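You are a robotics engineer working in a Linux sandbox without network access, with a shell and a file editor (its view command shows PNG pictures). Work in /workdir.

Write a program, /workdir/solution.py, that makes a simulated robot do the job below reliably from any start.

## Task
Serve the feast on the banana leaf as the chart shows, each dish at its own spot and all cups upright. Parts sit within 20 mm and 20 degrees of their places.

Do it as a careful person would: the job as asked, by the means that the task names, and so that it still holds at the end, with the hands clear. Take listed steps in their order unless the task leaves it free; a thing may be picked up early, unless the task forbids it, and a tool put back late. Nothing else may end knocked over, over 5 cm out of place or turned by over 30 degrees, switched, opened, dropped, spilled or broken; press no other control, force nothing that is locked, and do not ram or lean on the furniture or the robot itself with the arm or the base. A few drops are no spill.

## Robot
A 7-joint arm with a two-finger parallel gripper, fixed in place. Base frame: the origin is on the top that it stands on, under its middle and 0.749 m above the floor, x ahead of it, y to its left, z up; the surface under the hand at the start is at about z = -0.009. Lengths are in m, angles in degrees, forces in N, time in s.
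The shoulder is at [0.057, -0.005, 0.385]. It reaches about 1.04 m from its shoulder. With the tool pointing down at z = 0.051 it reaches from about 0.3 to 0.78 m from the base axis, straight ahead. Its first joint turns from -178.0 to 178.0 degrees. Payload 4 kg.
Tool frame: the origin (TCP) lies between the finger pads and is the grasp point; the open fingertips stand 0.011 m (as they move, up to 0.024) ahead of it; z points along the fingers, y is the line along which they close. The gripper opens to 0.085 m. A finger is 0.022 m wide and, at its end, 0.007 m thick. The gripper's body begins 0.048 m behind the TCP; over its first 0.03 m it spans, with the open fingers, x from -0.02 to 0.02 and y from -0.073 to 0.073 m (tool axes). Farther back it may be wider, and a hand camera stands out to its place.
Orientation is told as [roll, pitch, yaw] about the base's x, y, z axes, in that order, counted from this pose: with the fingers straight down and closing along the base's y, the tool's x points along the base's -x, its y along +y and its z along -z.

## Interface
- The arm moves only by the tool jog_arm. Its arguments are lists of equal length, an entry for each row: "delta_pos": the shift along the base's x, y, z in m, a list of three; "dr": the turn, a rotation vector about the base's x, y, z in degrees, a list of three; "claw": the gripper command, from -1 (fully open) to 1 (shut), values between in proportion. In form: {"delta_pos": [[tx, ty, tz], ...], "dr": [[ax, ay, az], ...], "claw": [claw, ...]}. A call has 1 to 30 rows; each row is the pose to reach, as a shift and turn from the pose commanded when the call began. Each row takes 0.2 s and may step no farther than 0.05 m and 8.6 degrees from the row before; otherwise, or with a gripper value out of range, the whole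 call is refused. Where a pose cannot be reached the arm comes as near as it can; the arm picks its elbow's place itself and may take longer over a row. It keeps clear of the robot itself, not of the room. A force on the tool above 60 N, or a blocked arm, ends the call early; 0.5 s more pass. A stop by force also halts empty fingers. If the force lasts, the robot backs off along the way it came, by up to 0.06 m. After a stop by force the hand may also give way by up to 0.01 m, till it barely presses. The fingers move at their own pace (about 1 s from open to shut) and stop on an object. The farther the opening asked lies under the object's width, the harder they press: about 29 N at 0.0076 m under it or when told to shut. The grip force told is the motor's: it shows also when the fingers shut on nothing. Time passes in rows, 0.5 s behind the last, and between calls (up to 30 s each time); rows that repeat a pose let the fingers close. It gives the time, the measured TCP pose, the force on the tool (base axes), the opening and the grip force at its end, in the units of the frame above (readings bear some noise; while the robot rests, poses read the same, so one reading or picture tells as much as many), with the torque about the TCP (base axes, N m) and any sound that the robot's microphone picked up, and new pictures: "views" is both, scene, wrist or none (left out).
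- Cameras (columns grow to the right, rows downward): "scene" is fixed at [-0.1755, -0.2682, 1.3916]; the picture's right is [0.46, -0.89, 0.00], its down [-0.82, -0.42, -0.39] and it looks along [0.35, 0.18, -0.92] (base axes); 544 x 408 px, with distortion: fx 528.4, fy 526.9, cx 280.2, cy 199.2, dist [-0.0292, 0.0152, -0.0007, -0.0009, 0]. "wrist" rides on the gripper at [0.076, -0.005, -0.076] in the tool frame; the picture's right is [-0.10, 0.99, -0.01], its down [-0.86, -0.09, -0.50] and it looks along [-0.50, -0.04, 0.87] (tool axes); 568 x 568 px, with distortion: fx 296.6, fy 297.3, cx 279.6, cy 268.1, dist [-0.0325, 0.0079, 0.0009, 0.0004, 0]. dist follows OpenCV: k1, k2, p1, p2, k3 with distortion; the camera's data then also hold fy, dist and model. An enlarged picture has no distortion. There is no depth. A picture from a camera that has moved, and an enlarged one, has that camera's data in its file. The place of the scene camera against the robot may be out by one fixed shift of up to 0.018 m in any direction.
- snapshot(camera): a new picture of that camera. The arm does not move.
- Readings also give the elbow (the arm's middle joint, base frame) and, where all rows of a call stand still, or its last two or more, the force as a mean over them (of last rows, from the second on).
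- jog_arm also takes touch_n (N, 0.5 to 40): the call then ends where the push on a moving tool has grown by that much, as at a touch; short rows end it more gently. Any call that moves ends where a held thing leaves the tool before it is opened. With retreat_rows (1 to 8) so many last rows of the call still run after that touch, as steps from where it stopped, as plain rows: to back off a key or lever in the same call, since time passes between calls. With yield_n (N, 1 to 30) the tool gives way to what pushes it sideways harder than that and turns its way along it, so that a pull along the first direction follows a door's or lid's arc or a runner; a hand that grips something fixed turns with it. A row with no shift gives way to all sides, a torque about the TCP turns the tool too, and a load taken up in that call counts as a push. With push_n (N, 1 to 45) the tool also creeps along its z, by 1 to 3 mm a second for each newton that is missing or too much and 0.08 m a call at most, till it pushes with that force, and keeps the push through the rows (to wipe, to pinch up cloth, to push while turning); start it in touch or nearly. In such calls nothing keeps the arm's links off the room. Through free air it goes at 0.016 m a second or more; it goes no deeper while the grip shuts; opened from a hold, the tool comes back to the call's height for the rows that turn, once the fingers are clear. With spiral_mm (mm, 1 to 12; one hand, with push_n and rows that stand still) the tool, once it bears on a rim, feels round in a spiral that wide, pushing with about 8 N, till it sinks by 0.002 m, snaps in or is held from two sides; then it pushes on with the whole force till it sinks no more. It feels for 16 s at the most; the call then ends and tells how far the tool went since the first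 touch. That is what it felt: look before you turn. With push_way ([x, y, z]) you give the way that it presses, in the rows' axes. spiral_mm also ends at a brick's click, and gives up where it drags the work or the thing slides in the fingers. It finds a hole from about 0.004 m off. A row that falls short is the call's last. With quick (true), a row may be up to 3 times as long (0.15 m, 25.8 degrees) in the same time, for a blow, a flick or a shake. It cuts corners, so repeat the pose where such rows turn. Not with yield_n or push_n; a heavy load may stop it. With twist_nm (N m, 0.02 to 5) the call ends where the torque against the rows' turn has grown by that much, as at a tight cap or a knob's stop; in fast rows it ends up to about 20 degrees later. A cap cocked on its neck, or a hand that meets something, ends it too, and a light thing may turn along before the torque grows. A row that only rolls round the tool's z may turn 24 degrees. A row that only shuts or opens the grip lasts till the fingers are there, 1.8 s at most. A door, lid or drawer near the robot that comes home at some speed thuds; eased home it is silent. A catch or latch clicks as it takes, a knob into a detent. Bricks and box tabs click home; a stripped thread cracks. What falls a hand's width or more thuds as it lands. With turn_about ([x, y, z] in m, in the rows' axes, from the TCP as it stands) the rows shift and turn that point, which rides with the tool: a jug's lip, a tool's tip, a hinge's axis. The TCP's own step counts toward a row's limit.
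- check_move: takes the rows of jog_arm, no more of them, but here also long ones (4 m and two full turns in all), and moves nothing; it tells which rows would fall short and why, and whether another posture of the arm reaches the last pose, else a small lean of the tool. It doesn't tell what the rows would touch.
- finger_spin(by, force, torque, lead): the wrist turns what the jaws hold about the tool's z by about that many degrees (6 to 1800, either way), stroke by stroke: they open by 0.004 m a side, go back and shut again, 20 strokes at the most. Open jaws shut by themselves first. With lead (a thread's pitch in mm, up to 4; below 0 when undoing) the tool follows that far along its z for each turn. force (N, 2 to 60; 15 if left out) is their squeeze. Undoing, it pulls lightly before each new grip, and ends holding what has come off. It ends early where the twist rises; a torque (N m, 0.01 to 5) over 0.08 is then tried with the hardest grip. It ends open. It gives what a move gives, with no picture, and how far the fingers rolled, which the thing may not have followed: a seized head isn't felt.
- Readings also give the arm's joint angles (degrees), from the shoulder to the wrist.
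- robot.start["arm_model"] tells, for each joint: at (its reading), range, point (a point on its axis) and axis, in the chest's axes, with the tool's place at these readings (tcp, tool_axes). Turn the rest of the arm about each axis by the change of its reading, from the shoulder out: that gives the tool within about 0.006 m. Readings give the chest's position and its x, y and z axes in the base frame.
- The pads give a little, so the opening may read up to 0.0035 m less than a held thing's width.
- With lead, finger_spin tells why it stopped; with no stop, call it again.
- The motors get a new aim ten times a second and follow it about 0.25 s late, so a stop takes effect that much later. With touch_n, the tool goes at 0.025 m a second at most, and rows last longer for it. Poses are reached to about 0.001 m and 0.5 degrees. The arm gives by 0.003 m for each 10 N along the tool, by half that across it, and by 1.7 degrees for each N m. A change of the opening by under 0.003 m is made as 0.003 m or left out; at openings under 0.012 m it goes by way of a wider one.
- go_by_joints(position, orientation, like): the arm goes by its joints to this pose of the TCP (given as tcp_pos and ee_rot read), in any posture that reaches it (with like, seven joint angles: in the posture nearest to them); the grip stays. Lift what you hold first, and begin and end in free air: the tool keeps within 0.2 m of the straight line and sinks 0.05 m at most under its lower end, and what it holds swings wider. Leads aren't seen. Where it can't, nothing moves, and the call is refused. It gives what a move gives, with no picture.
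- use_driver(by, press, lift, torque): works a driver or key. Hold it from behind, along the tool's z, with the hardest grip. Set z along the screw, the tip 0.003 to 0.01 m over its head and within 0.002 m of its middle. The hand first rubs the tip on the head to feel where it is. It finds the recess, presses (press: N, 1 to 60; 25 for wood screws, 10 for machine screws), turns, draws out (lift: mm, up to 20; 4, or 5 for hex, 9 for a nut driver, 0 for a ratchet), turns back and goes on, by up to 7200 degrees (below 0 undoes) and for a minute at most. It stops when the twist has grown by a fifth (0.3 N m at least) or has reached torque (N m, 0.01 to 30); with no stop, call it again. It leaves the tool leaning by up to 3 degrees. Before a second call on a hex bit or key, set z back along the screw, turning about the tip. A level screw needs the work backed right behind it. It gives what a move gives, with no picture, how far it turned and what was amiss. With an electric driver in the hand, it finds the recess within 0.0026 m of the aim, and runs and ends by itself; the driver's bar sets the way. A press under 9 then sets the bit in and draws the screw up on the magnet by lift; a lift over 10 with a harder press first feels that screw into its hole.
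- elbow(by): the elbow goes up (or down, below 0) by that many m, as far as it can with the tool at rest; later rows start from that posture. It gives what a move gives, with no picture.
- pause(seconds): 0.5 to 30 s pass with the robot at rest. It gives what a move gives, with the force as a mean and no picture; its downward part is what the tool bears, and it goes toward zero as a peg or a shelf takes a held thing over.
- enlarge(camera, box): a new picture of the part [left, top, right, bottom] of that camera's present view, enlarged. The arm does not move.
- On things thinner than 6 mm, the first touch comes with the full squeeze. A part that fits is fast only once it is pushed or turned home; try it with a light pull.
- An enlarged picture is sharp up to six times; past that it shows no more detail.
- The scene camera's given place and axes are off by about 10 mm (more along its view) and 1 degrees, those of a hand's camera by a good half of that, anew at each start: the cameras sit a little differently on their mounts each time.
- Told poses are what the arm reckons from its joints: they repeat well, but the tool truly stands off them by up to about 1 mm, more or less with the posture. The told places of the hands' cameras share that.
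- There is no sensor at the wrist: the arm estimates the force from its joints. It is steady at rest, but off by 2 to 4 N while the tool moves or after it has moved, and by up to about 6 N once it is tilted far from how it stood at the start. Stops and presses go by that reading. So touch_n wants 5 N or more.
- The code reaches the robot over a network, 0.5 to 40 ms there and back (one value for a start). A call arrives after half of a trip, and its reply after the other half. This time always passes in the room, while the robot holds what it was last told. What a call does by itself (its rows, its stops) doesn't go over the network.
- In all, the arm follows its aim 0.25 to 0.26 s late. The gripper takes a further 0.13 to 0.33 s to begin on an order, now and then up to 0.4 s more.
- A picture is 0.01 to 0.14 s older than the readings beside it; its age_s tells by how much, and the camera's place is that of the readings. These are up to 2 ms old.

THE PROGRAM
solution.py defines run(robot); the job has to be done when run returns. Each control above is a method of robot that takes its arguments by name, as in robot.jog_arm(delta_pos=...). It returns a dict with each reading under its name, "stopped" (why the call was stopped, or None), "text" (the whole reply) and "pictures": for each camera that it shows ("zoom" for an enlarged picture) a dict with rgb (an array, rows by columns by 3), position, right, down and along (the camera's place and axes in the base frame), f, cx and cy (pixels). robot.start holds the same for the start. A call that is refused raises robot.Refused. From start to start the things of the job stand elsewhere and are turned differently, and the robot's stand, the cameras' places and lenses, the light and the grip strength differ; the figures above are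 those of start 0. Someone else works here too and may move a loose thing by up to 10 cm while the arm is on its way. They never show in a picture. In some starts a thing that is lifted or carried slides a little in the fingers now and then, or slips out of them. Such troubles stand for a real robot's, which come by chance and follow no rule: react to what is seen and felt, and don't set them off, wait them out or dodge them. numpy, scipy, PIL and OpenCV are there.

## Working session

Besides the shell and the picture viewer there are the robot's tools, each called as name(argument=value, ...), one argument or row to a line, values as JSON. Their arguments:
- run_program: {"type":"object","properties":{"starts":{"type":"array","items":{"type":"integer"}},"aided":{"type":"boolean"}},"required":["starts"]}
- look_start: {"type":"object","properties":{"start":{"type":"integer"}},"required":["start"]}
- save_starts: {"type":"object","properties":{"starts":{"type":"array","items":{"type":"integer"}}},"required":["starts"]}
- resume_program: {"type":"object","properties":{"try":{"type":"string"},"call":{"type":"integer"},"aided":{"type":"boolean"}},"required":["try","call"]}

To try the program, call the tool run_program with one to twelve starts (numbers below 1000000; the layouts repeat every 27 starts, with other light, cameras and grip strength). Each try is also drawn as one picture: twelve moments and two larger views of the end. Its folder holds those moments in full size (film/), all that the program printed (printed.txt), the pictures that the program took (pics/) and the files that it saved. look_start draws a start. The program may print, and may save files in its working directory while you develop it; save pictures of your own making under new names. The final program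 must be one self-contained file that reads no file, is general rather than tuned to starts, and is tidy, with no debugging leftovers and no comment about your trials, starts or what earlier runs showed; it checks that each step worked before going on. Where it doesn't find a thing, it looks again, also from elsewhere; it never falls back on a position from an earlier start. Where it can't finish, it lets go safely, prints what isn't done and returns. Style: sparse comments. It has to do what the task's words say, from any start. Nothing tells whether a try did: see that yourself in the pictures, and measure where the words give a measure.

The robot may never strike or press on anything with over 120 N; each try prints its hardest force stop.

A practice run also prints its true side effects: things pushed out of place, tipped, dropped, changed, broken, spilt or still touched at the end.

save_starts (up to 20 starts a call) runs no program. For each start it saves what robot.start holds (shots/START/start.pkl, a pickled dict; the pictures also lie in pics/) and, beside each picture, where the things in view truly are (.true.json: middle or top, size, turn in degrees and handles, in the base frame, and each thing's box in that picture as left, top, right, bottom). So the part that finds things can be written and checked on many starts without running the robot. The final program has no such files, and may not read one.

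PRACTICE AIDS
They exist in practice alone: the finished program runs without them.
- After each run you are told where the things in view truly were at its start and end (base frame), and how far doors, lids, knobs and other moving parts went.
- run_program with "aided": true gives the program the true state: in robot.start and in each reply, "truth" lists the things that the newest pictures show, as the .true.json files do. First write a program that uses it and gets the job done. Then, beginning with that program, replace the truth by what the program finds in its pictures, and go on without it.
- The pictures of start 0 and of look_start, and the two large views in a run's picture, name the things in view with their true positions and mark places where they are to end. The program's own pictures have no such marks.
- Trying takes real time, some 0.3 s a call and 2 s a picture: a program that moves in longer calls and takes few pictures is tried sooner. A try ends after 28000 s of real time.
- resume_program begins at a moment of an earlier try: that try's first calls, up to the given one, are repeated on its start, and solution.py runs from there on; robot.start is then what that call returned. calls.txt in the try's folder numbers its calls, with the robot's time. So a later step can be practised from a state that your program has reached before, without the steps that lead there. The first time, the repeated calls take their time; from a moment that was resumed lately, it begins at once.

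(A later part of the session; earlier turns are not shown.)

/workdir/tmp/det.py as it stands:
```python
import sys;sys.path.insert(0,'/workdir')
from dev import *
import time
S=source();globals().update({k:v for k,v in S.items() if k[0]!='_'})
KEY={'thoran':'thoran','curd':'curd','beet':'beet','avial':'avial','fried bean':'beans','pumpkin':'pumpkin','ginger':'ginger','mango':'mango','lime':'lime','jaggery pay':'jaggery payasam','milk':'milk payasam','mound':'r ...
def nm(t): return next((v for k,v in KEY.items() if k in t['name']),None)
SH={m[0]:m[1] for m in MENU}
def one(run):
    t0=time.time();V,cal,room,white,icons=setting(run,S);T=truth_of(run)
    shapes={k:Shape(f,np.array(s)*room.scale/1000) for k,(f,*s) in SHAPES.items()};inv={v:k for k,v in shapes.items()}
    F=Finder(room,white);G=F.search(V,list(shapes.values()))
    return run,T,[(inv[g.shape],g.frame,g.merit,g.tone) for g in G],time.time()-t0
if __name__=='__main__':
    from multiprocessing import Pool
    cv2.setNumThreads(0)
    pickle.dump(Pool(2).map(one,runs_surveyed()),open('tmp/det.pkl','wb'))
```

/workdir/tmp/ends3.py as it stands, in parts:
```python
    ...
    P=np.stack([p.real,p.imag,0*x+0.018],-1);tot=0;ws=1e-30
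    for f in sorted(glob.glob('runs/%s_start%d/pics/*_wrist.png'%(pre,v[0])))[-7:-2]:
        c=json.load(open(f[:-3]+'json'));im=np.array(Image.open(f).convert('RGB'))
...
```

run_program(
  starts=[846,847,848,849,850,851,852,853,854,855,856,857],
)

```text
start 846: the program ran to its end; ended at 1259 s after 495 calls; force stops 0; side effects: none; picture: runs/053_start846/film.png
truly, at the start (base frame, m): thoran cup middle [0.346, 0.29, 0.025], turned -148.0 degrees; curd relish cup middle [0.214, 0.187, 0.025], turned 72.0 degrees; beetroot relish cup middle [0.566, -0.332, 0.025], turned -94.0 degrees; avial cup middle [0.294, 0.202, 0.025], turned -25.0 degrees; fried bean cup middle [0.255, -0.23, 0.027], turned -25.0 degrees; pumpkin curry cup middle [0.408, 0.2, 0.025], turned -147.0 degrees; ginger pickle cup middle [0.309, -0.311, 0.022], turned 121.0 degrees; mango pickle cup middle [0.456, -0.357, 0.022], turned -117.0 degrees; lime pickle cup middle [0.134, 0.338, 0.022], turned -53.0 degrees; jaggery payasam tumbler middle [0.307, 0.129, 0.041], turned 66.0 degrees; milk payasam tumbler middle [0.419, -0.545, 0.022], turned -178.0 degrees; red rice mound middle [0.34, -0.445, 0.029], turned 81.0 degrees; red rice mound middle [0.274, 0.267, 0.029], turned -122.0 degrees; small pappadam middle [0.22, -0.516, 0.012], turned -7.0 degrees; rice fritter middle [0.404, 0.069, 0.026], turned -31.0 degrees; jaggery banana chunk middle [0.202, 0.298, 0.019], turned 162.0 degrees
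truly, at the end (base frame, m): thoran cup middle [0.444, -0.156, 0.027], turned 143.0 degrees; curd relish cup middle [0.434, -0.021, 0.027], turned 149.0 degrees; beetroot relish cup middle [0.441, -0.088, 0.027], turned -73.0 degrees; avial cup middle [0.452, -0.224, 0.027], turned -140.0 degrees; fried bean cup middle [0.377, -0.163, 0.027], turned -5.0 degrees; pumpkin curry cup middle [0.383, -0.23, 0.027], turned 141.0 degrees; ginger pickle cup middle [0.403, 0.1, 0.024], turned -129.0 degrees; mango pickle cup middle [0.429, 0.043, 0.024], turned -70.0 degrees; lime pickle cup middle [0.37, 0.039, 0.024], turned -128.0 degrees; jaggery payasam tumbler middle [0.27, -0.239, 0.041], turned -4.0 degrees; milk payasam tumbler middle [0.263, -0.171, 0.041], turned -114.0 degrees; red rice mound middle [0.282, -0.091, 0.031], turned 121.0 degrees; red rice mound middle [0.277, -0.022, 0.031], turned 174.0 degrees; small pappadam middle [0.252, 0.053, 0.021], turned 6.0 degrees; rice fritter middle [0.363, -0.06, 0.026], turned -60.0 degrees; jaggery banana chunk middle [0.357, 0.138, 0.021], turned 96.0 degrees
The milk payasam did not lift; looking for it again.
The milk payasam did not lift; looking for it again.
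The feast is served.

start 847: the program ran to its end; ended at 895 s after 421 calls; force stops 0; side effects: none; picture: runs/053_start847/film.png
truly, at the start (base frame, m): thoran cup middle [0.336, 0.298, 0.018], turned 5.0 degrees; curd relish cup middle [0.427, 0.294, 0.018], turned 175.0 degrees; beetroot relish cup middle [0.262, 0.345, 0.017], turned 33.0 degrees; avial cup middle [0.389, 0.43, 0.017], turned -90.0 degrees; fried bean cup middle [0.553, -0.213, 0.017], turned -37.0 degrees; pumpkin curry cup middle [0.199, -0.144, 0.017], turned -57.0 degrees; ginger pickle cup middle [0.465, -0.33, 0.014], turned 47.0 degrees; mango pickle cup middle [0.363, 0.476, 0.014], turned -164.0 degrees; lime pickle cup middle [0.257, 0.455, 0.014], turned 107.0 degrees; jaggery payasam tumbler middle [0.416, 0.48, 0.029], turned -45.0 degrees; milk payasam tumbler middle [0.266, -0.046, 0.03], turned 151.0 degrees; red rice mound middle [0.339, -0.269, 0.02], turned 165.0 degrees; red rice mound middle [0.534, 0.451, 0.02], turned -169.0 degrees; rice fritter middle [0.317, -0.175, 0.016], turned 159.0 degrees; jaggery banana chunk middle [0.499, 0.328, 0.011], turned -25.0 degrees; jaggery banana chunk middle [0.235, -0.31, 0.011], turned -67.0 degrees
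truly, at the end (base frame, m): thoran cup middle [0.45, -0.004, 0.018], turned -38.0 degrees; curd relish cup middle [0.454, 0.118, 0.018], turned 157.0 degrees; beetroot relish cup middle [0.454, 0.058, 0.018], turned -11.0 degrees; avial cup middle [0.452, -0.062, 0.018], turned 150.0 degrees; fried bean cup middle [0.391, -0.001, 0.018], turned -23.0 degrees; pumpkin curry cup middle [0.39, -0.062, 0.018], turned -13.0 degrees; ginger pickle cup middle [0.438, 0.23, 0.016], turned 124.0 degrees; mango pickle cup middle [0.455, 0.178, 0.016], turned 164.0 degrees; lime pickle cup middle [0.401, 0.179, 0.016], turned 64.0 degrees; jaggery payasam tumbler middle [0.288, -0.06, 0.03], turned -109.0 degrees; milk payasam tumbler middle [0.289, 0.0, 0.03], turned 170.0 degrees; red rice mound middle [0.313, 0.071, 0.022], turned -136.0 degrees; red rice mound middle [0.314, 0.135, 0.022], turned 174.0 degrees; small pappadam middle [0.299, 0.201, 0.013], turned -120.0 degrees; rice fritter middle [0.389, 0.092, 0.017], turned -157.0 degrees; jaggery banana chunk middle [0.4, 0.267, 0.013], turned -92.0 degrees
The rice did not lift; looking for it again.
The feast is served.

start 848: the program ran to its end; ended at 805 s after 367 calls; force stops 0; side effects: none; picture: runs/053_start848/film.png
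truly, at the start (base frame, m): thoran cup middle [0.337, 0.516, 0.019], turned 55.0 degrees; curd relish cup middle [0.422, 0.527, 0.018], turned -84.0 degrees; beetroot relish cup middle [0.503, 0.036, 0.017], turned 162.0 degrees; avial cup middle [0.443, 0.609, 0.017], turned -151.0 degrees; fried bean cup middle [0.283, 0.17, 0.019], turned -38.0 degrees; pumpkin curry cup middle [0.299, -0.052, 0.017], turned -53.0 degrees; ginger pickle cup middle [0.195, 0.705, 0.003], turned 110.0 degrees; mango pickle cup middle [0.291, 0.057, 0.014], turned -168.0 degrees; lime pickle cup middle [0.463, -0.045, 0.014], turned 118.0 degrees; jaggery payasam tumbler middle [0.557, 0.621, 0.03], turned 158.0 degrees; milk payasam tumbler middle [0.474, -0.127, 0.03], turned 83.0 degrees; red rice mound middle [0.354, 0.32, 0.022], turned -178.0 degrees; red rice mound middle [0.322, 0.621, 0.02], turned -7.0 degrees; small pappadam middle [0.27, -0.136, 0.003], turned -3.0 degrees; rice fritter middle [0.498, 0.688, 0.016], turned 131.0 degrees; jaggery banana chunk middle [0.508, 0.517, 0.011], turned 106.0 degrees
truly, at the end (base frame, m): thoran cup middle [0.46, 0.187, 0.019], turned 74.0 degrees; curd relish cup middle [0.472, 0.322, 0.019], turned -84.0 degrees; beetroot relish cup middle [0.465, 0.255, 0.019], turned -157.0 degrees; avial cup middle [0.453, 0.119, 0.019], turned 137.0 degrees; fried bean cup middle [0.392, 0.193, 0.019], turned -61.0 degrees; pumpkin curry cup middle [0.384, 0.126, 0.019], turned 28.0 degrees; ginger pickle cup middle [0.462, 0.445, 0.016], turned 80.0 degrees; mango pickle cup middle [0.478, 0.384, 0.016], turned -58.0 degrees; lime pickle cup middle [0.417, 0.392, 0.016], turned 173.0 degrees; jaggery payasam tumbler middle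 [0.273, 0.137, 0.032], turned 34.0 degrees; milk payasam tumbler middle [0.279, 0.203, 0.032], turned 136.0 degrees; red rice mound middle [0.311, 0.277, 0.022], turned -178.0 degrees; red rice mound middle [0.317, 0.35, 0.022], turned -25.0 degrees; small pappadam middle [0.306, 0.423, 0.013], turned 49.0 degrees; rice fritter middle [0.396, 0.296, 0.018], turned 96.0 degrees; jaggery banana chunk middle [0.424, 0.49, 0.013], turned 86.0 degrees
The feast is served.

start 849: the program ran to its end; ended at 818 s after 382 calls; force stops 0; side effects: none; picture: runs/053_start849/film.png
truly, at the start (base frame, m): thoran cup middle [0.186, 0.49, 0.025], turned -107.0 degrees; curd relish cup middle [0.668, 0.003, 0.025], turned -130.0 degrees; beetroot relish cup middle [0.551, -0.177, 0.025], turned 74.0 degrees; avial cup middle [0.128, 0.357, 0.025], turned 144.0 degrees; fried bean cup middle [0.421, -0.178, 0.025], turned -124.0 degrees; pumpkin curry cup middle [0.126, 0.271, 0.025], turned 43.0 degrees; ginger pickle cup middle [0.058, 0.294, 0.022], turned 64.0 degrees; mango pickle cup middle [0.453, -0.018, 0.024], turned -63.0 degrees; lime pickle cup middle [0.025, 0.404, 0.022], turned 97.0 degrees; jaggery payasam tumbler middle [0.263, 0.411, 0.037], turned -116.0 degrees; milk payasam tumbler middle [0.517, 0.093, 0.039], turned 73.0 degrees; red rice mound middle [0.344, 0.129, 0.03], turned -90.0 degrees; red rice mound middle [0.33, 0.244, 0.03], turned -154.0 degrees; small pappadam middle [0.306, -0.064, 0.02], turned -27.0 degrees; rice fritter middle [0.651, -0.075, 0.024], turned 104.0 degrees; jaggery banana chunk middle [0.162, 0.239, 0.019], turned 64.0 degrees
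truly, at the end (base frame, m): thoran cup middle [0.484, 0.123, 0.027], turned -170.0 degrees; curd relish cup middle [0.394, 0.21, 0.027], turned -92.0 degrees; beetroot relish cup middle [0.438, 0.166, 0.027], turned 120.0 degrees; avial cup middle [0.528, 0.079, 0.027], turned 76.0 degrees; fried bean cup middle [0.44, 0.078, 0.027], turned -75.0 degrees; pumpkin curry cup middle [0.485, 0.036, 0.027], turned -103.0 degrees; ginger pickle cup middle [0.301, 0.275, 0.024], turned 23.0 degrees; mango pickle cup middle [0.353, 0.251, 0.024], turned -12.0 degrees; lime pickle cup middle [0.314, 0.211, 0.024], turned 38.0 degrees; jaggery payasam tumbler middle [0.412, -0.041, 0.039], turned 171.0 degrees; milk payasam tumbler middle [0.367, 0.003, 0.039], turned 64.0 degrees; red rice mound middle [0.333, 0.069, 0.03], turned -99.0 degrees; red rice mound middle [0.285, 0.115, 0.03], turned -167.0 degrees; small pappadam middle [0.226, 0.15, 0.021], turned 70.0 degrees; rice fritter middle [0.369, 0.14, 0.026], turned 132.0 degrees; jaggery banana chunk middle [0.248, 0.272, 0.021], turned 45.0 degrees
The feast is served.

start 850: the program ran to its end; ended at 960 s after 466 calls; force stops 0; side effects: none; picture: runs/053_start850/film.png
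truly, at the start (base frame, m): thoran cup middle [0.285, 0.352, 0.018], turned 27.0 degrees; curd relish cup middle [0.216, 0.194, 0.018], turned -137.0 degrees; beetroot relish cup middle [0.274, 0.128, 0.018], turned 172.0 degrees; avial cup middle [0.772, -0.059, 0.018], turned 63.0 degrees; fried bean cup middle [0.586, -0.36, 0.006], turned -31.0 degrees; pumpkin curry cup middle [0.328, 0.215, 0.018], turned -165.0 degrees; ginger pickle cup middle [0.806, -0.185, 0.015], turned -16.0 degrees; mango pickle cup middle [0.157, 0.094, 0.015], turned -140.0 degrees; lime pickle cup middle [0.635, -0.208, 0.015], turned 7.0 degrees; jaggery payasam tumbler middle [0.239, 0.255, 0.031], turned -169.0 degrees; milk payasam tumbler middle [0.856, -0.099, 0.031], turned -3.0 degrees; red rice mound middle [0.388, 0.074, 0.023], turned -3.0 degrees; red rice mound middle [0.736, -0.229, 0.021], turned -28.0 degrees; small pappadam middle [0.883, -0.235, 0.004], turned -30.0 degrees; rice fritter middle [0.416, 0.2, 0.018], turned -119.0 degrees; jaggery banana chunk middle [0.31, 0.297, 0.011], turned -12.0 degrees
truly, at the end (base frame, m): thoran cup middle [0.641, 0.001, 0.02], turned -41.0 degrees; curd relish cup middle [0.539, 0.089, 0.02], turned -14.0 degrees; beetroot relish cup middle [0.59, 0.047, 0.02], turned 114.0 degrees; avial cup middle [0.692, -0.041, 0.02], turned 6.0 degrees; fried bean cup middle [0.596, -0.049, 0.02], turned 21.0 degrees; pumpkin curry cup middle [0.648, -0.092, 0.02], turned 153.0 degrees; ginger pickle cup middle [0.436, 0.152, 0.017], turned 67.0 degrees; mango pickle cup middle [0.491, 0.129, 0.017], turned 133.0 degrees; lime pickle cup middle [0.453, 0.086, 0.017], turned 27.0 degrees; jaggery payasam tumbler middle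 [0.576, -0.176, 0.033], turned 110.0 degrees; milk payasam tumbler middle [0.524, -0.134, 0.033], turned -14.0 degrees; red rice mound middle [0.429, -0.019, 0.023], turned -13.0 degrees; red rice mound middle [0.482, -0.064, 0.023], turned -24.0 degrees; small pappadam middle [0.363, 0.014, 0.014], turned -68.0 degrees; rice fritter middle [0.517, 0.012, 0.019], turned -148.0 degrees; jaggery banana chunk middle [0.378, 0.145, 0.013], turned -41.0 degrees
No hold on the rice; looking for it again.
The pappadam did not lift; looking for it again.
The feast is served.

start 851: the program ran to its end; ended at 1095 s after 534 calls; force stops 0; side effects: none; picture: runs/053_start851/film.png
truly, at the start (base frame, m): thoran cup middle [0.022, 0.52, 0.019], turned -5.0 degrees; curd relish cup middle [0.423, -0.046, 0.019], turned 11.0 degrees; beetroot relish cup middle [0.004, 0.406, 0.019], turned -15.0 degrees; avial cup middle [0.224, 0.009, 0.019], turned 82.0 degrees; fried bean cup middle [-0.013, 0.587, 0.019], turned 59.0 degrees; pumpkin curry cup middle [0.549, 0.151, 0.019], turned -25.0 degrees; ginger pickle cup middle [-0.085, 0.464, 0.015], turned 110.0 degrees; mango pickle cup middle [-0.204, 0.392, 0.015], turned -3.0 degrees; lime pickle cup middle [0.366, 0.0, 0.015], turned -25.0 degrees; jaggery payasam tumbler middle [0.094, 0.569, 0.032], turned -2.0 degrees; milk payasam tumbler middle [0.464, -0.111, 0.032], turned 13.0 degrees; red rice mound middle [-0.077, 0.366, 0.022], turned 126.0 degrees; red rice mound middle [0.202, 0.341, 0.024], turned -120.0 degrees; small pappadam middle [0.334, 0.181, 0.015], turned 1.0 degrees; rice fritter middle [0.507, 0.042, 0.017], turned 139.0 degrees; jaggery banana chunk middle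 [-0.154, 0.34, 0.012], turned -119.0 degrees
truly, at the end (base frame, m): thoran cup middle [0.359, 0.236, 0.021], turned -43.0 degrees; curd relish cup middle [0.262, 0.33, 0.021], turned 70.0 degrees; beetroot relish cup middle [0.309, 0.282, 0.021], turned -59.0 degrees; avial cup middle [0.405, 0.188, 0.021], turned -152.0 degrees; fried bean cup middle [0.309, 0.187, 0.021], turned 19.0 degrees; pumpkin curry cup middle [0.358, 0.138, 0.021], turned -13.0 degrees; ginger pickle cup middle [0.158, 0.401, 0.017], turned 85.0 degrees; mango pickle cup middle [0.215, 0.376, 0.017], turned -78.0 degrees; lime pickle cup middle [0.173, 0.331, 0.017], turned 50.0 degrees; jaggery payasam tumbler middle [0.281, 0.059, 0.034], turned -72.0 degrees; milk payasam tumbler middle [0.23, 0.105, 0.034], turned 68.0 degrees; red rice mound middle [0.141, 0.228, 0.024], turned 123.0 degrees; red rice mound middle [0.195, 0.178, 0.024], turned -103.0 degrees; small pappadam middle [0.077, 0.266, 0.015], turned 61.0 degrees; rice fritter middle [0.235, 0.255, 0.02], turned -176.0 degrees; jaggery banana chunk middle [0.1, 0.4, 0.014], turned -136.0 degrees
The rice slipped out; looking for it again.
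The rice slipped out; looking for it again.
The rice did not lift; looking for it again.
The feast is served.

start 852: the program ran to its end; ended at 922 s after 407 calls; force stops 0; side effects: none; picture: runs/053_start852/film.png
truly, at the start (base frame, m): thoran cup middle [0.158, 0.333, 0.021], turned 115.0 degrees; curd relish cup middle [0.474, -0.112, 0.019], turned -143.0 degrees; beetroot relish cup middle [0.456, 0.089, 0.021], turned -139.0 degrees; avial cup middle [0.263, -0.07, 0.019], turned -43.0 degrees; fried bean cup middle [0.381, -0.172, 0.019], turned -159.0 degrees; pumpkin curry cup middle [0.176, 0.427, 0.019], turned 109.0 degrees; ginger pickle cup middle [-0.069, 0.355, 0.016], turned -165.0 degrees; mango pickle cup middle [0.381, 0.017, 0.018], turned -76.0 degrees; lime pickle cup middle [0.054, 0.316, 0.016], turned -101.0 degrees; jaggery payasam tumbler middle [0.155, 0.558, 0.031], turned 141.0 degrees; milk payasam tumbler middle [0.415, -0.235, 0.031], turned 107.0 degrees; red rice mound middle [0.268, 0.49, 0.022], turned 159.0 degrees; red rice mound middle [0.115, 0.624, 0.018], turned 63.0 degrees; small pappadam middle [0.075, 0.516, 0.014], turned -54.0 degrees; rice fritter middle [0.524, -0.056, 0.018], turned 126.0 degrees; jaggery banana chunk middle [0.0, 0.337, 0.013], turned 120.0 degrees
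truly, at the end (base frame, m): thoran cup middle [0.43, 0.159, 0.021], turned 68.0 degrees; curd relish cup middle [0.352, 0.256, 0.021], turned -87.0 degrees; beetroot relish cup middle [0.39, 0.209, 0.021], turned -114.0 degrees; avial cup middle [0.466, 0.113, 0.021], turned -56.0 degrees; fried bean cup middle [0.378, 0.122, 0.021], turned -123.0 degrees; pumpkin curry cup middle [0.417, 0.074, 0.021], turned 38.0 degrees; ginger pickle cup middle [0.27, 0.331, 0.018], turned 145.0 degrees; mango pickle cup middle [0.316, 0.302, 0.018], turned -22.0 degrees; lime pickle cup middle [0.274, 0.269, 0.018], turned -161.0 degrees; jaggery payasam tumbler middle [0.337, 0.012, 0.033], turned 66.0 degrees; milk payasam tumbler middle [0.299, 0.059, 0.033], turned 151.0 degrees; red rice mound middle [0.234, 0.179, 0.024], turned 139.0 degrees; red rice mound middle [0.274, 0.128, 0.024], turned 73.0 degrees; small pappadam middle [0.18, 0.22, 0.016], turned -87.0 degrees; rice fritter middle [0.32, 0.193, 0.02], turned -178.0 degrees; jaggery banana chunk middle [0.215, 0.335, 0.015], turned 130.0 degrees
The feast is served.

start 853: the program ran to its end; ended at 833 s after 363 calls; force stops 0; side effects: none; picture: runs/053_start853/film.png
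truly, at the start (base frame, m): thoran cup middle [0.219, -0.314, 0.02], turned -77.0 degrees; curd relish cup middle [0.53, -0.327, 0.02], turned 118.0 degrees; beetroot relish cup middle [0.373, 0.262, 0.02], turned -172.0 degrees; avial cup middle [0.268, 0.183, 0.02], turned -88.0 degrees; fried bean cup middle [0.256, 0.277, 0.02], turned -97.0 degrees; pumpkin curry cup middle [0.351, 0.19, 0.02], turned 50.0 degrees; ginger pickle cup middle [0.326, -0.333, 0.018], turned 29.0 degrees; mango pickle cup middle [0.15, 0.227, 0.018], turned 75.0 degrees; lime pickle cup middle [0.105, 0.299, 0.018], turned -11.0 degrees; jaggery payasam tumbler middle [0.406, -0.513, 0.033], turned 69.0 degrees; milk payasam tumbler middle [0.189, 0.319, 0.033], turned -146.0 degrees; red rice mound middle [0.321, -0.475, 0.024], turned -33.0 degrees; red rice mound middle [0.45, 0.232, 0.024], turned 157.0 degrees; small pappadam middle [0.306, -0.249, 0.017], turned -46.0 degrees; rice fritter middle [0.436, -0.375, 0.019], turned -124.0 degrees; jaggery banana chunk middle [0.223, 0.158, 0.015], turned -165.0 degrees
truly, at the end (base frame, m): thoran cup middle [0.431, -0.169, 0.022], turned -35.0 degrees; curd relish cup middle [0.421, -0.044, 0.022], turned 141.0 degrees; beetroot relish cup middle [0.425, -0.106, 0.022], turned 102.0 degrees; avial cup middle [0.436, -0.232, 0.022], turned -155.0 degrees; fried bean cup middle [0.368, -0.174, 0.022], turned -124.0 degrees; pumpkin curry cup middle [0.372, -0.237, 0.022], turned -27.0 degrees; ginger pickle cup middle [0.392, 0.065, 0.019], turned 92.0 degrees; mango pickle cup middle [0.415, 0.016, 0.019], turned -42.0 degrees; lime pickle cup middle [0.36, 0.011, 0.019], turned -32.0 degrees; jaggery payasam tumbler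 middle [0.269, -0.247, 0.035], turned 77.0 degrees; milk payasam tumbler middle [0.262, -0.184, 0.035], turned 108.0 degrees; red rice mound middle [0.282, -0.11, 0.026], turned 12.0 degrees; red rice mound middle [0.276, -0.045, 0.026], turned 106.0 degrees; small pappadam middle [0.252, 0.022, 0.017], turned 2.0 degrees; rice fritter middle [0.355, -0.08, 0.021], turned -87.0 degrees; jaggery banana chunk middle [0.349, 0.101, 0.017], turned -176.0 degrees
The feast is served.

start 854: the program ran to its end; ended at 859 s after 393 calls; force stops 0; side effects: none; picture: runs/053_start854/film.png
truly, at the start (base frame, m): thoran cup middle [0.384, 0.247, 0.024], turned 123.0 degrees; curd relish cup middle [0.457, 0.295, 0.024], turned 136.0 degrees; beetroot relish cup middle [0.347, 0.333, 0.024], turned -86.0 degrees; avial cup middle [0.269, -0.504, 0.018], turned -69.0 degrees; fried bean cup middle [0.128, -0.317, 0.018], turned -88.0 degrees; pumpkin curry cup middle [0.49, -0.358, 0.024], turned 159.0 degrees; ginger pickle cup middle [0.502, 0.226, 0.021], turned 74.0 degrees; mango pickle cup middle [0.34, -0.369, 0.021], turned 51.0 degrees; lime pickle cup middle [0.178, 0.321, 0.021], turned -2.0 degrees; jaggery payasam tumbler middle [0.395, 0.054, 0.039], turned -18.0 degrees; milk payasam tumbler middle [0.43, -0.511, 0.025], turned -56.0 degrees; red rice mound middle [0.353, 0.146, 0.029], turned -121.0 degrees; red rice mound middle [0.249, 0.203, 0.027], turned -54.0 degrees; small pappadam middle [0.235, -0.213, 0.02], turned 67.0 degrees; rice fritter middle [0.278, -0.324, 0.023], turned 52.0 degrees; jaggery banana chunk middle [0.277, 0.32, 0.018], turned -105.0 degrees
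truly, at the end (base frame, m): thoran cup middle [0.439, -0.149, 0.026], turned 50.0 degrees; curd relish cup middle [0.437, -0.019, 0.026], turned 162.0 degrees; beetroot relish cup middle [0.438, -0.084, 0.026], turned -147.0 degrees; avial cup middle [0.437, -0.217, 0.026], turned -34.0 degrees; fried bean cup middle [0.369, -0.15, 0.026], turned -118.0 degrees; pumpkin curry cup middle [0.371, -0.217, 0.026], turned 157.0 degrees; ginger pickle cup middle [0.417, 0.101, 0.023], turned 68.0 degrees; mango pickle cup middle [0.438, 0.043, 0.023], turned 113.0 degrees; lime pickle cup middle [0.379, 0.044, 0.023], turned -70.0 degrees; jaggery payasam tumbler middle [0.26, -0.219, 0.039], turned -78.0 degrees; milk payasam tumbler middle [0.259, -0.152, 0.039], turned -93.0 degrees; red rice mound middle [0.285, -0.076, 0.029], turned -165.0 degrees; red rice mound middle [0.285, -0.005, 0.029], turned -111.0 degrees; small pappadam middle [0.266, 0.066, 0.02], turned 140.0 degrees; rice fritter middle [0.365, -0.05, 0.025], turned 98.0 degrees; jaggery banana chunk middle [0.376, 0.141, 0.02], turned 179.0 degrees
The curd slipped out; looking for it again.
The feast is served.

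start 855: the program ran to its end; ended at 978 s after 430 calls; force stops 0; side effects: none; picture: runs/053_start855/film.png
truly, at the start (base frame, m): thoran cup middle [0.319, 0.664, 0.023], turned 141.0 degrees; curd relish cup middle [0.179, 0.071, 0.023], turned -29.0 degrees; beetroot relish cup middle [0.476, 0.514, 0.023], turned -44.0 degrees; avial cup middle [0.37, 0.519, 0.023], turned -94.0 degrees; fried bean cup middle [0.3, 0.536, 0.023], turned 165.0 degrees; pumpkin curry cup middle [0.245, -0.12, 0.023], turned 8.0 degrees; ginger pickle cup middle [0.17, 0.607, 0.02], turned -177.0 degrees; mango pickle cup middle [0.257, -0.001, 0.02], turned -168.0 degrees; lime pickle cup middle [0.384, -0.061, 0.02], turned -133.0 degrees; jaggery payasam tumbler middle [0.432, 0.413, 0.037], turned 80.0 degrees; milk payasam tumbler middle [0.333, -0.174, 0.035], turned -108.0 degrees; red rice mound middle [0.432, 0.596, 0.026], turned -8.0 degrees; red rice mound middle [0.506, -0.06, 0.026], turned 115.0 degrees; small pappadam middle [0.276, 0.135, 0.019], turned -80.0 degrees; rice fritter middle [0.363, 0.383, 0.024], turned 23.0 degrees; jaggery banana chunk middle [0.152, 0.549, 0.017], turned -108.0 degrees
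truly, at the end (base frame, m): thoran cup middle [0.423, 0.151, 0.025], turned 92.0 degrees; curd relish cup middle [0.427, 0.273, 0.025], turned 170.0 degrees; beetroot relish cup middle [0.424, 0.21, 0.025], turned -74.0 degrees; avial cup middle [0.419, 0.089, 0.025], turned -145.0 degrees; fried bean cup middle [0.36, 0.152, 0.025], turned 133.0 degrees; pumpkin curry cup middle [0.358, 0.09, 0.025], turned 19.0 degrees; ginger pickle cup middle [0.414, 0.384, 0.022], turned 160.0 degrees; mango pickle cup middle [0.43, 0.332, 0.022], turned -34.0 degrees; lime pickle cup middle [0.377, 0.334, 0.022], turned -88.0 degrees; jaggery payasam tumbler middle [0.253, 0.094, 0.037], turned -54.0 degrees; milk payasam tumbler middle [0.256, 0.158, 0.037], turned -41.0 degrees; red rice mound middle [0.286, 0.293, 0.028], turned -11.0 degrees; red rice mound middle [0.283, 0.226, 0.028], turned 177.0 degrees; small pappadam middle [0.272, 0.36, 0.019], turned -52.0 degrees; rice fritter middle [0.36, 0.247, 0.024], turned 4.0 degrees; jaggery banana chunk middle [0.376, 0.425, 0.019], turned -92.0 degrees
No hold on the rice; looking for it again.
The rice did not lift; looking for it again.
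The feast is served.

start 856: the program ran to its end; ended at 929 s after 437 calls; force stops 0; side effects: none; picture: runs/053_start856/film.png
truly, at the start (base frame, m): thoran cup middle [0.421, 0.083, 0.021], turned -179.0 degrees; curd relish cup middle [0.532, 0.06, 0.02], turned 66.0 degrees; beetroot relish cup middle [0.288, -0.342, 0.022], turned 157.0 degrees; avial cup middle [0.065, -0.245, 0.02], turned 49.0 degrees; fried bean cup middle [0.042, -0.313, 0.02], turned -30.0 degrees; pumpkin curry cup middle [0.607, 0.103, 0.02], turned -50.0 degrees; ginger pickle cup middle [0.141, -0.356, 0.017], turned 21.0 degrees; mango pickle cup middle [0.192, -0.215, 0.019], turned -83.0 degrees; lime pickle cup middle [0.443, 0.286, 0.017], turned -9.0 degrees; jaggery payasam tumbler middle [0.52, -0.017, 0.034], turned -36.0 degrees; milk payasam tumbler middle [-0.025, -0.277, 0.033], turned 76.0 degrees; red rice mound middle [0.423, 0.23, 0.024], turned 176.0 degrees; red rice mound middle [0.498, 0.175, 0.024], turned 63.0 degrees; small pappadam middle [0.185, -0.489, 0.015], turned -172.0 degrees; rice fritter middle [0.716, 0.164, 0.008], turned 172.0 degrees; jaggery banana chunk middle [0.624, 0.157, 0.014], turned -50.0 degrees
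truly, at the end (base frame, m): thoran cup middle [0.331, -0.264, 0.022], turned 117.0 degrees; curd relish cup middle [0.416, -0.16, 0.022], turned 79.0 degrees; beetroot relish cup middle [0.375, -0.213, 0.022], turned 180.0 degrees; avial cup middle [0.291, -0.316, 0.022], turned 17.0 degrees; fried bean cup middle [0.28, -0.222, 0.022], turned 24.0 degrees; pumpkin curry cup middle [0.238, -0.273, 0.022], turned -122.0 degrees; ginger pickle cup middle [0.476, -0.055, 0.019], turned 61.0 degrees; mango pickle cup middle [0.456, -0.113, 0.019], turned -36.0 degrees; lime pickle cup middle [0.411, -0.076, 0.019], turned -92.0 degrees; jaggery payasam tumbler middle [0.153, -0.202, 0.035], turned -128.0 degrees; milk payasam tumbler middle [0.194, -0.153, 0.035], turned 130.0 degrees; red rice mound middle [0.306, -0.056, 0.026], turned 131.0 degrees; red rice mound middle [0.261, -0.11, 0.026], turned 8.0 degrees; small pappadam middle [0.337, 0.012, 0.017], turned -105.0 degrees; rice fritter middle [0.341, -0.142, 0.021], turned 130.0 degrees; jaggery banana chunk middle [0.467, 0.002, 0.016], turned 51.0 degrees
No hold on the pappadam; looking for it again.
The feast is served.

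start 857: the program ran to its end; ended at 8815 s after 2503 calls; force stops 565, the hardest at 96 N; side effects: none; picture: runs/053_start857/film.png
truly, at the start (base frame, m): thoran cup middle [0.224, 0.432, 0.024], turned 170.0 degrees; curd relish cup middle [0.115, 0.418, 0.024], turned 0.0 degrees; beetroot relish cup middle [0.638, 0.14, 0.024], turned 58.0 degrees; avial cup middle [0.569, -0.126, 0.024], turned -108.0 degrees; fried bean cup middle [0.393, -0.066, 0.024], turned 97.0 degrees; pumpkin curry cup middle [0.1, 0.327, 0.024], turned -119.0 degrees; ginger pickle cup middle [0.678, 0.024, 0.021], turned 67.0 degrees; mango pickle cup middle [0.128, 0.528, 0.021], turned -11.0 degrees; lime pickle cup middle [0.501, -0.06, 0.021], turned 48.0 degrees; jaggery payasam tumbler middle [0.164, 0.293, 0.038], turned -79.0 degrees; milk payasam tumbler middle [0.627, -0.179, 0.024], turned 148.0 degrees; red rice mound middle [-0.112, 0.268, 0.021], turned -163.0 degrees; red rice mound middle [0.349, 0.226, 0.029], turned 58.0 degrees; small pappadam middle [0.485, -0.214, 0.018], turned -16.0 degrees; rice fritter middle [0.034, 0.254, 0.023], turned -68.0 degrees; jaggery banana chunk middle [-0.073, 0.375, 0.018], turned -93.0 degrees
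truly, at the end (base frame, m): thoran cup middle [0.455, 0.178, 0.025], turned 140.0 degrees; curd relish cup middle [0.363, 0.259, 0.025], turned -43.0 degrees; beetroot relish cup middle [0.409, 0.218, 0.025], turned 76.0 degrees; avial cup middle [0.503, 0.136, 0.025], turned -72.0 degrees; fried bean cup middle [0.415, 0.131, 0.025], turned 75.0 degrees; pumpkin curry cup middle [0.461, 0.089, 0.025], turned 156.0 degrees; ginger pickle cup middle [0.267, 0.317, 0.023], turned 128.0 degrees; mango pickle cup middle [0.318, 0.297, 0.023], turned -46.0 degrees; lime pickle cup middle [0.283, 0.256, 0.023], turned 117.0 degrees; jaggery payasam tumbler middle [0.393, 0.012, 0.038], turned -140.0 degrees; milk payasam tumbler middle [0.657, -0.372, 0.019], turned -56.0 degrees; red rice mound middle [0.26, 0.159, 0.029], turned 86.0 degrees; red rice mound middle [0.309, 0.117, 0.029], turned 46.0 degrees; small pappadam middle [0.2, 0.189, 0.02], turned 56.0 degrees; rice fritter middle [0.341, 0.188, 0.025], turned -112.0 degrees; jaggery banana chunk middle [0.214, 0.311, 0.02], turned -129.0 degrees
The milk payasam did not lift; looking for it again.
Not served: milk payasam.
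```

```bash
cd /workdir; head -3 runs/053_start857/calls.txt | cut -c1-400; grep -n -i "stop" runs/053_start857/calls.txt | head -8 | cut -c1-500; wc -l runs/053_start857/calls.txt; ls runs/053_start857/pics | wc -l
```

```text
1 1.5 s jog_arm
2 2.5 s jog_arm
3 10.5 s go_by_joints
2503 runs/053_start857/calls.txt
162
```

View /workdir/runs/053_start857/film.png

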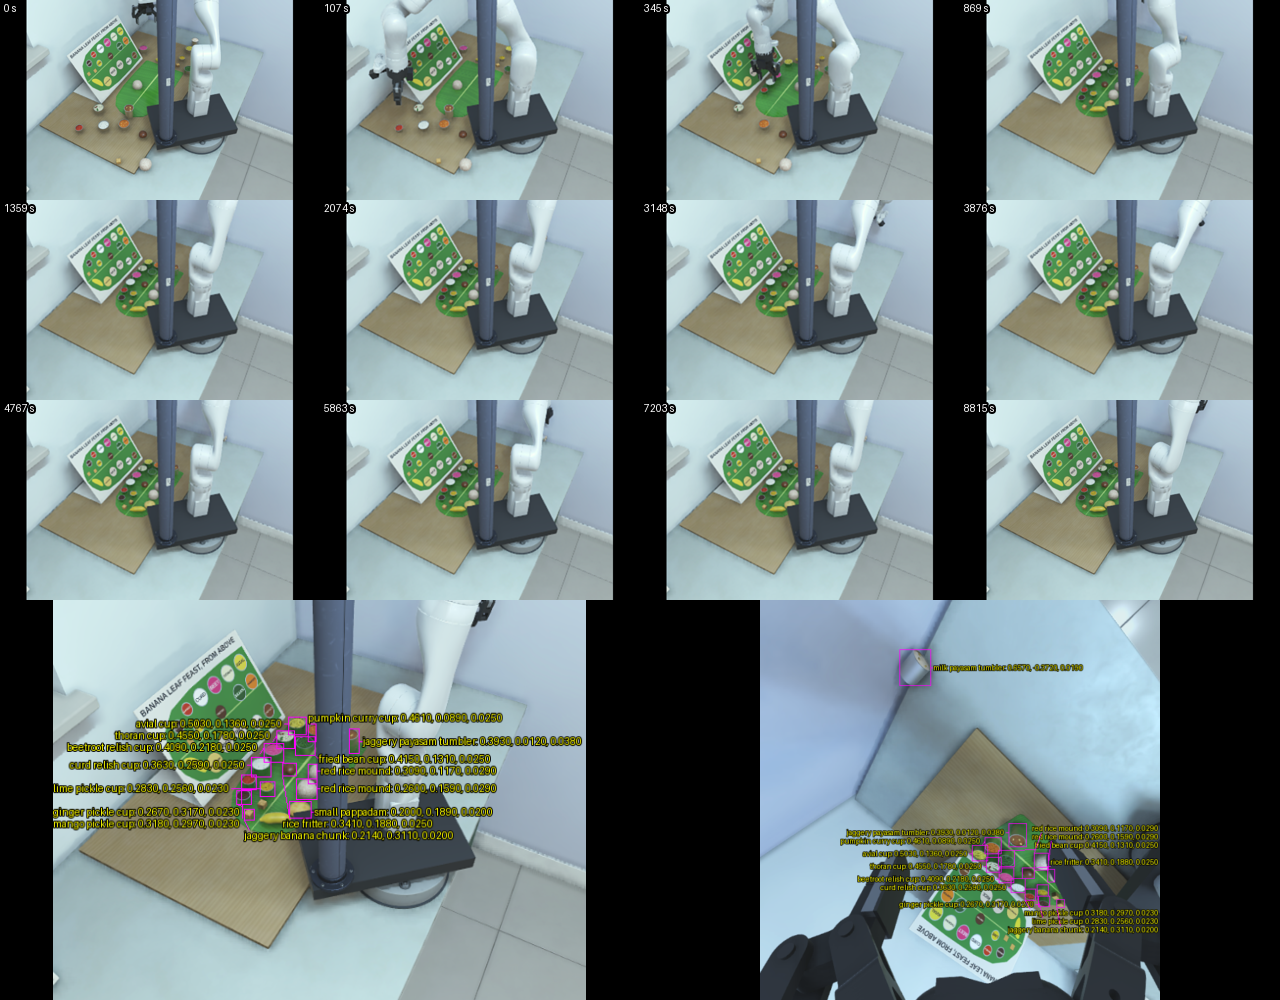

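```bash
cd /workdir; cat src/50_arm.py src/60_travel.py
```

```text
# ---------------------------------------------------------------- the arm

class Kinematics:
    """Foretells, for many poses or ways at once, the postures that the arm will take."""

    def __init__(self, start):
        model = start['arm_model']
        chest = pose(start['chest position'], np.array(start['chest axes']).T)
        self.points = apply(chest, np.array(model['point']))
        self.axes = unit(np.array(model['axis']) @ rot(chest).T)
        self.tool = chest @ pose(model['tcp'], turn(turn_vector(np.array(model['tool_axes']).T)))
        self.zero = np.radians(model['at'])
        self.low, self.high = np.radians(model['range']).T
        self.twists = np.zeros((7, 4, 4))
        self.twists[:, :3, :3] = np.cross(np.eye(3), self.axes[:, None])
        self.twists[:, :3, 3] = np.cross(self.points, self.axes)

    def forward(self, angles):
        by = (angles - self.zero)[..., None, None]
        links = np.eye(4) + np.sin(by) * self.twists + (1 - np.cos(by)) * (self.twists @ self.twists)
        for k in range(1, 7):
            links[:, k] = links[:, k - 1] @ links[:, k]
        joints = dot(rot(links), self.points[:, None]) + pos(links)
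        return links[:, 6] @ self.tool, joints, dot(rot(links), self.axes[:, None])

    def solve(self, angles, goals, rounds):
        """The nearest postures that reach the goals, their joints' places, and which of them do."""
        for left in range(rounds, -1, -1):
            tool, joints, axes = self.forward(angles)
            spin = 0.5 * np.cross(rot(tool), rot(goals), axisa=-2, axisb=-2).sum(-2)
            error = np.concatenate([pos(goals) - pos(tool), 0.3 * spin], -1)
            if not left or norm(error).max() < 5e-4:
                return angles, joints, norm(error) < 1.5e-3
            slope = np.concatenate([np.cross(axes, pos(tool)[:, None] - joints), 0.3 * axes], -1)
            for _ in range(2):
                square = slope.swapaxes(1, 2) @ slope + 1e-4 * np.eye(6)
                step = (slope @ np.linalg.solve(square, error[..., None]))[..., 0]
                slope[np.where(step > 0, angles >= self.high, angles <= self.low)] = 0
            step /= np.maximum(1, abs(step).max(-1, keepdims=True) / 0.4)
            angles = np.clip(angles + step, self.low, self.high)

    def postures(self, goals):
        """For each goal, postures with the elbow up and to either side, and which the arm can get into."""
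        polar = to_polar(goals)
        seeds = np.array([[[angle + side, 0.5, 1.5 * side, 1.6, -side, 1.0, np.clip(roll, -2.6, 2.6)]
                           for side in (0, -0.35, 0.35, -0.8, 0.8)]
                          for angle, roll in polar[:, [0, 5]]])
        angles, joints, found = self.solve(seeds.reshape(-1, 7), np.repeat(goals, seeds.shape[1], 0), 20)
        found &= bearing(joints[:, 3] - PIVOT) < bearing(POST - PIVOT)
        return angles.reshape(seeds.shape), found.reshape(seeds.shape[:2])

    def strain(self, angles):
        room = np.minimum(angles - self.low, self.high - angles)
        return np.sum(np.maximum(0, 1 - room / 0.2) ** 2, -1)

    def rehearse(self, angles, ways, room):
        """The cost of each way (infinite where it can't be gone) and the posture at its end."""
        worst = np.zeros(len(ways))
        angles = np.array(np.broadcast_to(angles, (len(ways), 7)))
        for goals in ways.swapaxes(0, 1):
            live = np.flatnonzero(np.isfinite(worst))
            if not len(live):
                break
            after, joints, found = self.solve(angles[live], goals[live], 4)
            shoulder, elbow, wrist, flange = joints[:, [1, 3, 5, 6]].swapaxes(0, 1)
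            upper = np.linspace(shoulder, elbow, 9)[3:]
            lower = np.concatenate([np.linspace(elbow, wrist, 7), np.linspace(wrist, flange, 4)[1:]])
            gap = np.minimum(post_clearance(upper).min(0) - 0.01,
                             np.minimum(body_clearance(lower), room.clearance(lower)).min(0)) - 0.048
            jump = abs(after - angles[live]).max(-1)
            swivel = abs(unit(np.cross(elbow - shoulder, wrist - elbow))[:, 2])
            cost = (self.strain(after) + 3 * np.maximum(0, 1 - gap / 0.03) + 3 * np.maximum(0, jump - 0.35)
                    + 3 * np.maximum(0, swivel - 0.35) + 20 * room.stray(lower).max(0))
            worst[live] = np.where(found & (gap > 0), np.maximum(worst[live], cost), np.inf)
            angles[live] = after
        return worst, angles


class Arm:
    """Sends the moves and keeps the latest readings."""

    def __init__(self, robot):
        self.robot = robot
        self.kinematics = Kinematics(robot.start)
        self.calibration = Calibration(self.kinematics)
        self.reading = robot.start
        self.asked = FULL_OPEN

    @property
    def tool(self):
        return told_tool(self.reading)

    @property
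    def angles(self):
        return np.radians(self.reading['joint angles'])

    @property
    def opening(self):
        return self.reading['gripper_width']

    def rows(self, way):
        return dict(delta_pos=(pos(way) - pos(self.tool)).tolist(),
                    dr=np.degrees(turn_vector(rot(way) @ rot(self.tool).T)).tolist(),
                    claw=[float(1 - 2 * self.asked / FULL_OPEN)] * len(way))

    def arrived(self, goal):
        distance, angle = gap_between(self.tool, goal)
        return not self.reading['stopped'] and distance < 0.004 and angle < 0.03

    def follow(self, way, opening=None, **options):
        """Go along the poses; tell whether the last one was reached."""
        if opening is not None:
            self.asked = np.clip(opening, 0, FULL_OPEN)
        way = joined(*(line(a, b, 0.048) for a, b in zip([self.tool, *way], way)))
        for part in np.array_split(way, -(-len(way) // 30)):
            self.reading = self.robot.jog_arm(**self.rows(part), **options)
            if not self.arrived(part[-1]):
                return False
        return True

    def move(self, goal, step=0.04, **options):
        return self.follow(line(self.tool, goal, step), **options)

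    def grip(self, opening):
        """Set the opening; a step that is too small for the gripper goes by way of a wider one."""
        if 0 < self.asked - opening < 0.003:
            self.follow(self.tool[None], self.asked + 0.0036)
        self.follow(self.tool[None], opening)

    def squeeze(self):
        """The grip force; a faint one is the mean of several readings."""
        forces = [self.reading['gripper_force']]
        while max(forces) < 3 and len(forces) < (4 if max(forces) > 0.2 else 2):
            self.grip(self.asked)
            forces.append(self.reading['gripper_force'])
        return np.mean(forces)

    def take_posture(self, goal, angles):
        told = Rotation.from_matrix(rot(goal) @ TOLD_ZERO).as_euler('xyz', degrees=True)
        try:
            self.reading = self.robot.go_by_joints(position=pos(goal).tolist(), orientation=told.tolist(),
                                                   like=np.degrees(angles).tolist())
        except self.robot.Refused:
            return False
        return self.arrived(goal)

    def look(self):
        self.reading = self.robot.jog_arm(**self.rows(self.tool[None]), views='wrist')
        return View(self.reading, self.calibration)


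# ---------------------------------------------------------------- getting about

class Pilot:
    """Takes the empty hand from place to place, clear of the room and of the robot itself."""

    def __init__(self, arm, room):
        self.arm, self.room = arm, room
        self.hull = hand_points(FULL_OPEN, 0.015)
        first = View(arm.reading, arm.calibration)
        camera = np.linalg.inv(arm.tool) @ first.frame
        self.eye = pos(camera)
        self.gaze = rot(camera) @ first.local_rays(first.middle * (1, 0.67))[0]
        self.focal = first.focal[0]

    def fixed_gap(self, points):
        return np.minimum(self.room.clearance(points), body_clearance(points))

    def hand_gap(self, ways):
        points = apply(ways, self.hull)
        return np.minimum(self.fixed_gap(points), points[..., 2] - self.room.level - TALLEST).min(-1)

    def closeness(self, ways):
        gaps = self.hand_gap(ways)
        return crowding(gaps.min(-1), gaps, 0.04)

    @staticmethod
    def perch(frames):
        """Poses high over the given ones, where the arm is free to change its posture."""
        polar = to_polar(frames)
        polar[..., :3] = np.clip(polar[..., :3], (-1.6, 0.38, HIGH), (1.5, 0.45, 0.46))
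        polar[..., 3:5] *= 0.5
        return from_polar(polar)

    def plan(self, goals, costs, tails, direct):
        """The cheapest way to a goal and on along its tail: cost, goal's index, way, posture to take first."""
        arm, kinematics = self.arm, self.arm.kinematics
        costs = costs + 0.1 * abs(to_polar(goals)[:, 5] - to_polar(arm.tool)[5])
        options = [(np.inf, None, None, None)]
        for lowest, tuck in ((0.0, 0.0), (0.15, 0.8), (HIGH, 0.5)) if direct else ():
            level = np.maximum(lowest, np.minimum(pos(goals)[:, 2], 0.2))
            first = at_height(arm.tool, np.maximum(level, pos(arm.tool)[2]))
            last = at_height(goals, np.maximum(level, pos(goals)[:, 2]))
            ways = joined(line(arm.tool, first), arc(first, last, tuck=tuck), line(last, goals))
            effort = self.closeness(ways) + lowest + kinematics.rehearse(arm.angles, joined(ways, tails), self.room)[0]
            best = np.argmin(costs + effort)
            options.append((costs[best] + effort[best], best, ways[best], None))
            if options[-1][0] < costs.min() + 0.5:
                break
        else:
            perches = self.perch(goals)
            ways = arc(perches, goals)
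            postures, real = kinematics.postures(perches)
            which = np.nonzero(real)[0]
            if len(which):
                effort = kinematics.rehearse(postures[real], joined(ways, tails)[which], self.room)[0]
                total = effort + 0.6 + (costs + self.closeness(ways))[which]
                best = np.argmin(total)
                options.append((total[best], which[best], ways[which[best]], postures[real][best]))
        return min(options, key=lambda option: option[0])

    def travel(self, goals, costs=0.0, tails=None, opening=None):
        """Go to the best goal from which its tail can be gone on; give its index, or None."""
        arm = self.arm
        for attempt in range(3):
            cost, index, way, posture = self.plan(goals, costs, goals[:, None] if tails is None else tails, not attempt)
            if not np.isfinite(cost):
                break
            note('travel', round(cost, 2), posture is not None, to_polar(goals[index]).round(2))  # DEV
            if posture is not None:
                self.rise()
            if (posture is None or arm.take_posture(self.perch(goals[index]), posture)) and arm.follow(way, opening):
                return index
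            note('TRAVEL STOPPED', arm.reading['stopped'])  # DEV
            costs = costs + 2 * (np.arange(len(goals)) == index)
        return None

    def rise(self):
        arm = self.arm
        lifted = at_height(arm.tool, max(pos(arm.tool)[2], 0.15))
        arm.follow(joined(line(arm.tool, lifted), arc(lifted, self.perch(lifted))))

    def look_at(self, target, distance, way=-Z):
        """A picture of the target, taken as nearly along the given way as the arm allows."""
        outward = bearing(target - PIVOT)
        leans = np.array(list(product((0, -0.3, 0.3), (0, -0.3, 0.3, -0.6, 0.6), (0,))))
        rolls = np.radians((0, -50, 50, -100, 100, -150, 150))
        level = about(Z, outward + rolls) @ DOWN
        level = turn(-lean_to(level @ self.gaze)) @ level
        axes = (turn(lean_to(way) + leans @ about(Z, outward).T)[:, None] @ level).reshape(-1, 3, 3)
        goals = pose(target - axes @ (self.eye + distance * self.gaze), axes)
        costs = (3 * norm(leans)[:, None] + 0.4 * abs(rolls)).ravel()
        fit = (self.hand_gap(goals) > 0.02) & within_reach(goals) & (apply(goals, self.hull)[..., 2].min(1) > 0.09)
        keep = np.flatnonzero(fit)[np.argsort(costs[fit])[:24]]
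        if not len(keep) or self.travel(goals[keep], costs[keep], opening=FULL_OPEN) is None:
            return None
        return self.arm.look()


def tightness(gap, wanted, least):
    return np.where(gap > least, 3 * np.maximum(0, 1 - gap / wanted), np.inf)


def crowding(gaps, along, ample):
    """A cost for gaps that are narrower than those at the two ends of a way must be."""
    wanted = np.clip(along[..., [0, -1]].min(-1), 0.004, ample)
    return tightness(gaps, wanted, 0.4 * wanted)


def within_reach(frames):
    span = norm(pos(backed(frames, 0.31)) - PIVOT - 0.385 * Z)
    return (span > 0.252) & (span < 0.728)
```

```bash
cd /workdir; R=runs/053_start857; ls $R/pics | grep wrist.png | tr '\n' ' ' | sed 's/_wrist.png//g'; echo; cat $R/pics/$(ls $R/pics | grep wrist.json | tail -1) | tr -d ' \n' | cut -c1-600; echo; grep -v -E "s (jog_arm|go_by_joints)$" $R/calls.txt | head; sed -n 395,480p $R/calls.txt | sed 's/ s jog_arm//; s/ s go_by_joints/ J/' | tr '\n' '|'; cat tmp/w.py
```

```text
000 006 008 011 013 015 018 021 024 027 030 033 036 039 043 047 050 054 058 062 103 107 118 122 132 135 145 149 159 161 171 175 185 187 198 201 210 214 224 226 236 239 249 252 2556 2558 2561 2564 2567 2569 2571 2574 2576 2581 2583 2585 2587 2589 2591 2593 293 296 306 309 333 337 365 369 398 401 411 414 416 418 420 422 427 429 431 433 
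{"position":[0.5185,-0.4638,0.2048],"right":[-0.8164,0.0572,-0.5746],"down":[-0.3446,0.7504,0.5642],"along":[0.4634,0.6586,-0.5929],"f":266.6,"cx":295.2,"cy":286.0,"fy":266.3,"dist":[0.0062,-0.01,0.0006,-0.0003,0],"model":"radial","age_s":0.05}

395 962.2 J|396 964.9|397 967.3|398 968.1 J|399 970.8|400 984.4|401 987.1|402 998.2 J|403 1001.3|404 1003.8|405 1006.0 J|406 1008.7|407 1013.4|408 1016.0|409 1017.1 J|410 1019.8|411 1022.1|412 1032.3 J|413 1035.0|414 1040.1|415 1042.7|416 1043.5 J|417 1046.2|418 1048.8|419 1049.6 J|420 1052.3|421 1058.7|422 1061.3|423 1062.2 J|424 1064.9|425 1067.4|426 1068.2 J|427 1070.8|428 1075.9|429 1078.4|430 1079.2 J|431 1081.8|432 1084.2|433 1085.3 J|434 1088.0|435 1093.6|436 1096.2|437 1097.2 J|438 1099.8|439 1102.3|440 1103.1 J|441 1105.8|442 1113.0|443 1115.6|444 1116.4 J|445 1119.2|446 1121.7|447 1122.5 J|448 1125.2|449 1130.3|450 1132.8|451 1133.8 J|452 1136.5|453 1139.0|454 1140.1 J|455 1142.7|456 1148.6|457 1151.2|458 1152.2 J|459 1154.8|460 1157.4|461 1158.2 J|462 1160.9|463 1168.6|464 1171.2|465 1172.0 J|466 1174.7|467 1177.2|468 1178.0 J|469 1180.7|470 1188.8|471 1190.1|472 1201.5 J|473 1204.3|474 1207.6|475 1210.1 J|476 1212.9|477 1221.5|478 1223.9|479 1225.9 J|480 1228.5|from det import *
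def resume(run,name='first'):
    run=sorted(glob.glob('/workdir/runs/'+run+'*'))[-1]
    E=pickle.load(open(run+'/%s.pkl'%name,'rb'));room=Room();vars(room).update(E['room']);room.chart=Chart.__new__(Chart);vars(room.chart).update(E['chart'])
    if not hasattr(room,'edges'): room.edges,room.board=room.board,room.leaf
    shapes={k:Shape(f,p,np.multiply(s,room.scale/1000)) for k,(f,p,*s) in SHAPES.items()}
    D=[Dish(n,shapes[m[1]],m[3],g,f,l) for m,(n,g,f,l) in zip(MENU,E['dishes'])]
    return run,room,D,Finder(room,E['white'],D),lambda a,b:views_of(run,S,E['cal'],b,a)[0]
def crop(v,p,rad,size,polys=()):
    c=v.project(p);r=max(3,int(rad*v.focal[0]/((p-v.eye)@v.frame[:3,2])))
    im=cv2.resize(cv2.getRectSubPix(v.rgb,(2*r,2*r),tuple(map(float,c))),(size,size),interpolation=cv2.INTER_CUBIC)[...,::-1].copy()
    for P in polys: cv2.polylines(im,[cv2.convexHull(((v.project(P)-c)*size/2/r+size/2-0.5).round().astype(np.int32))],True,(0,255,0))
    return im
```

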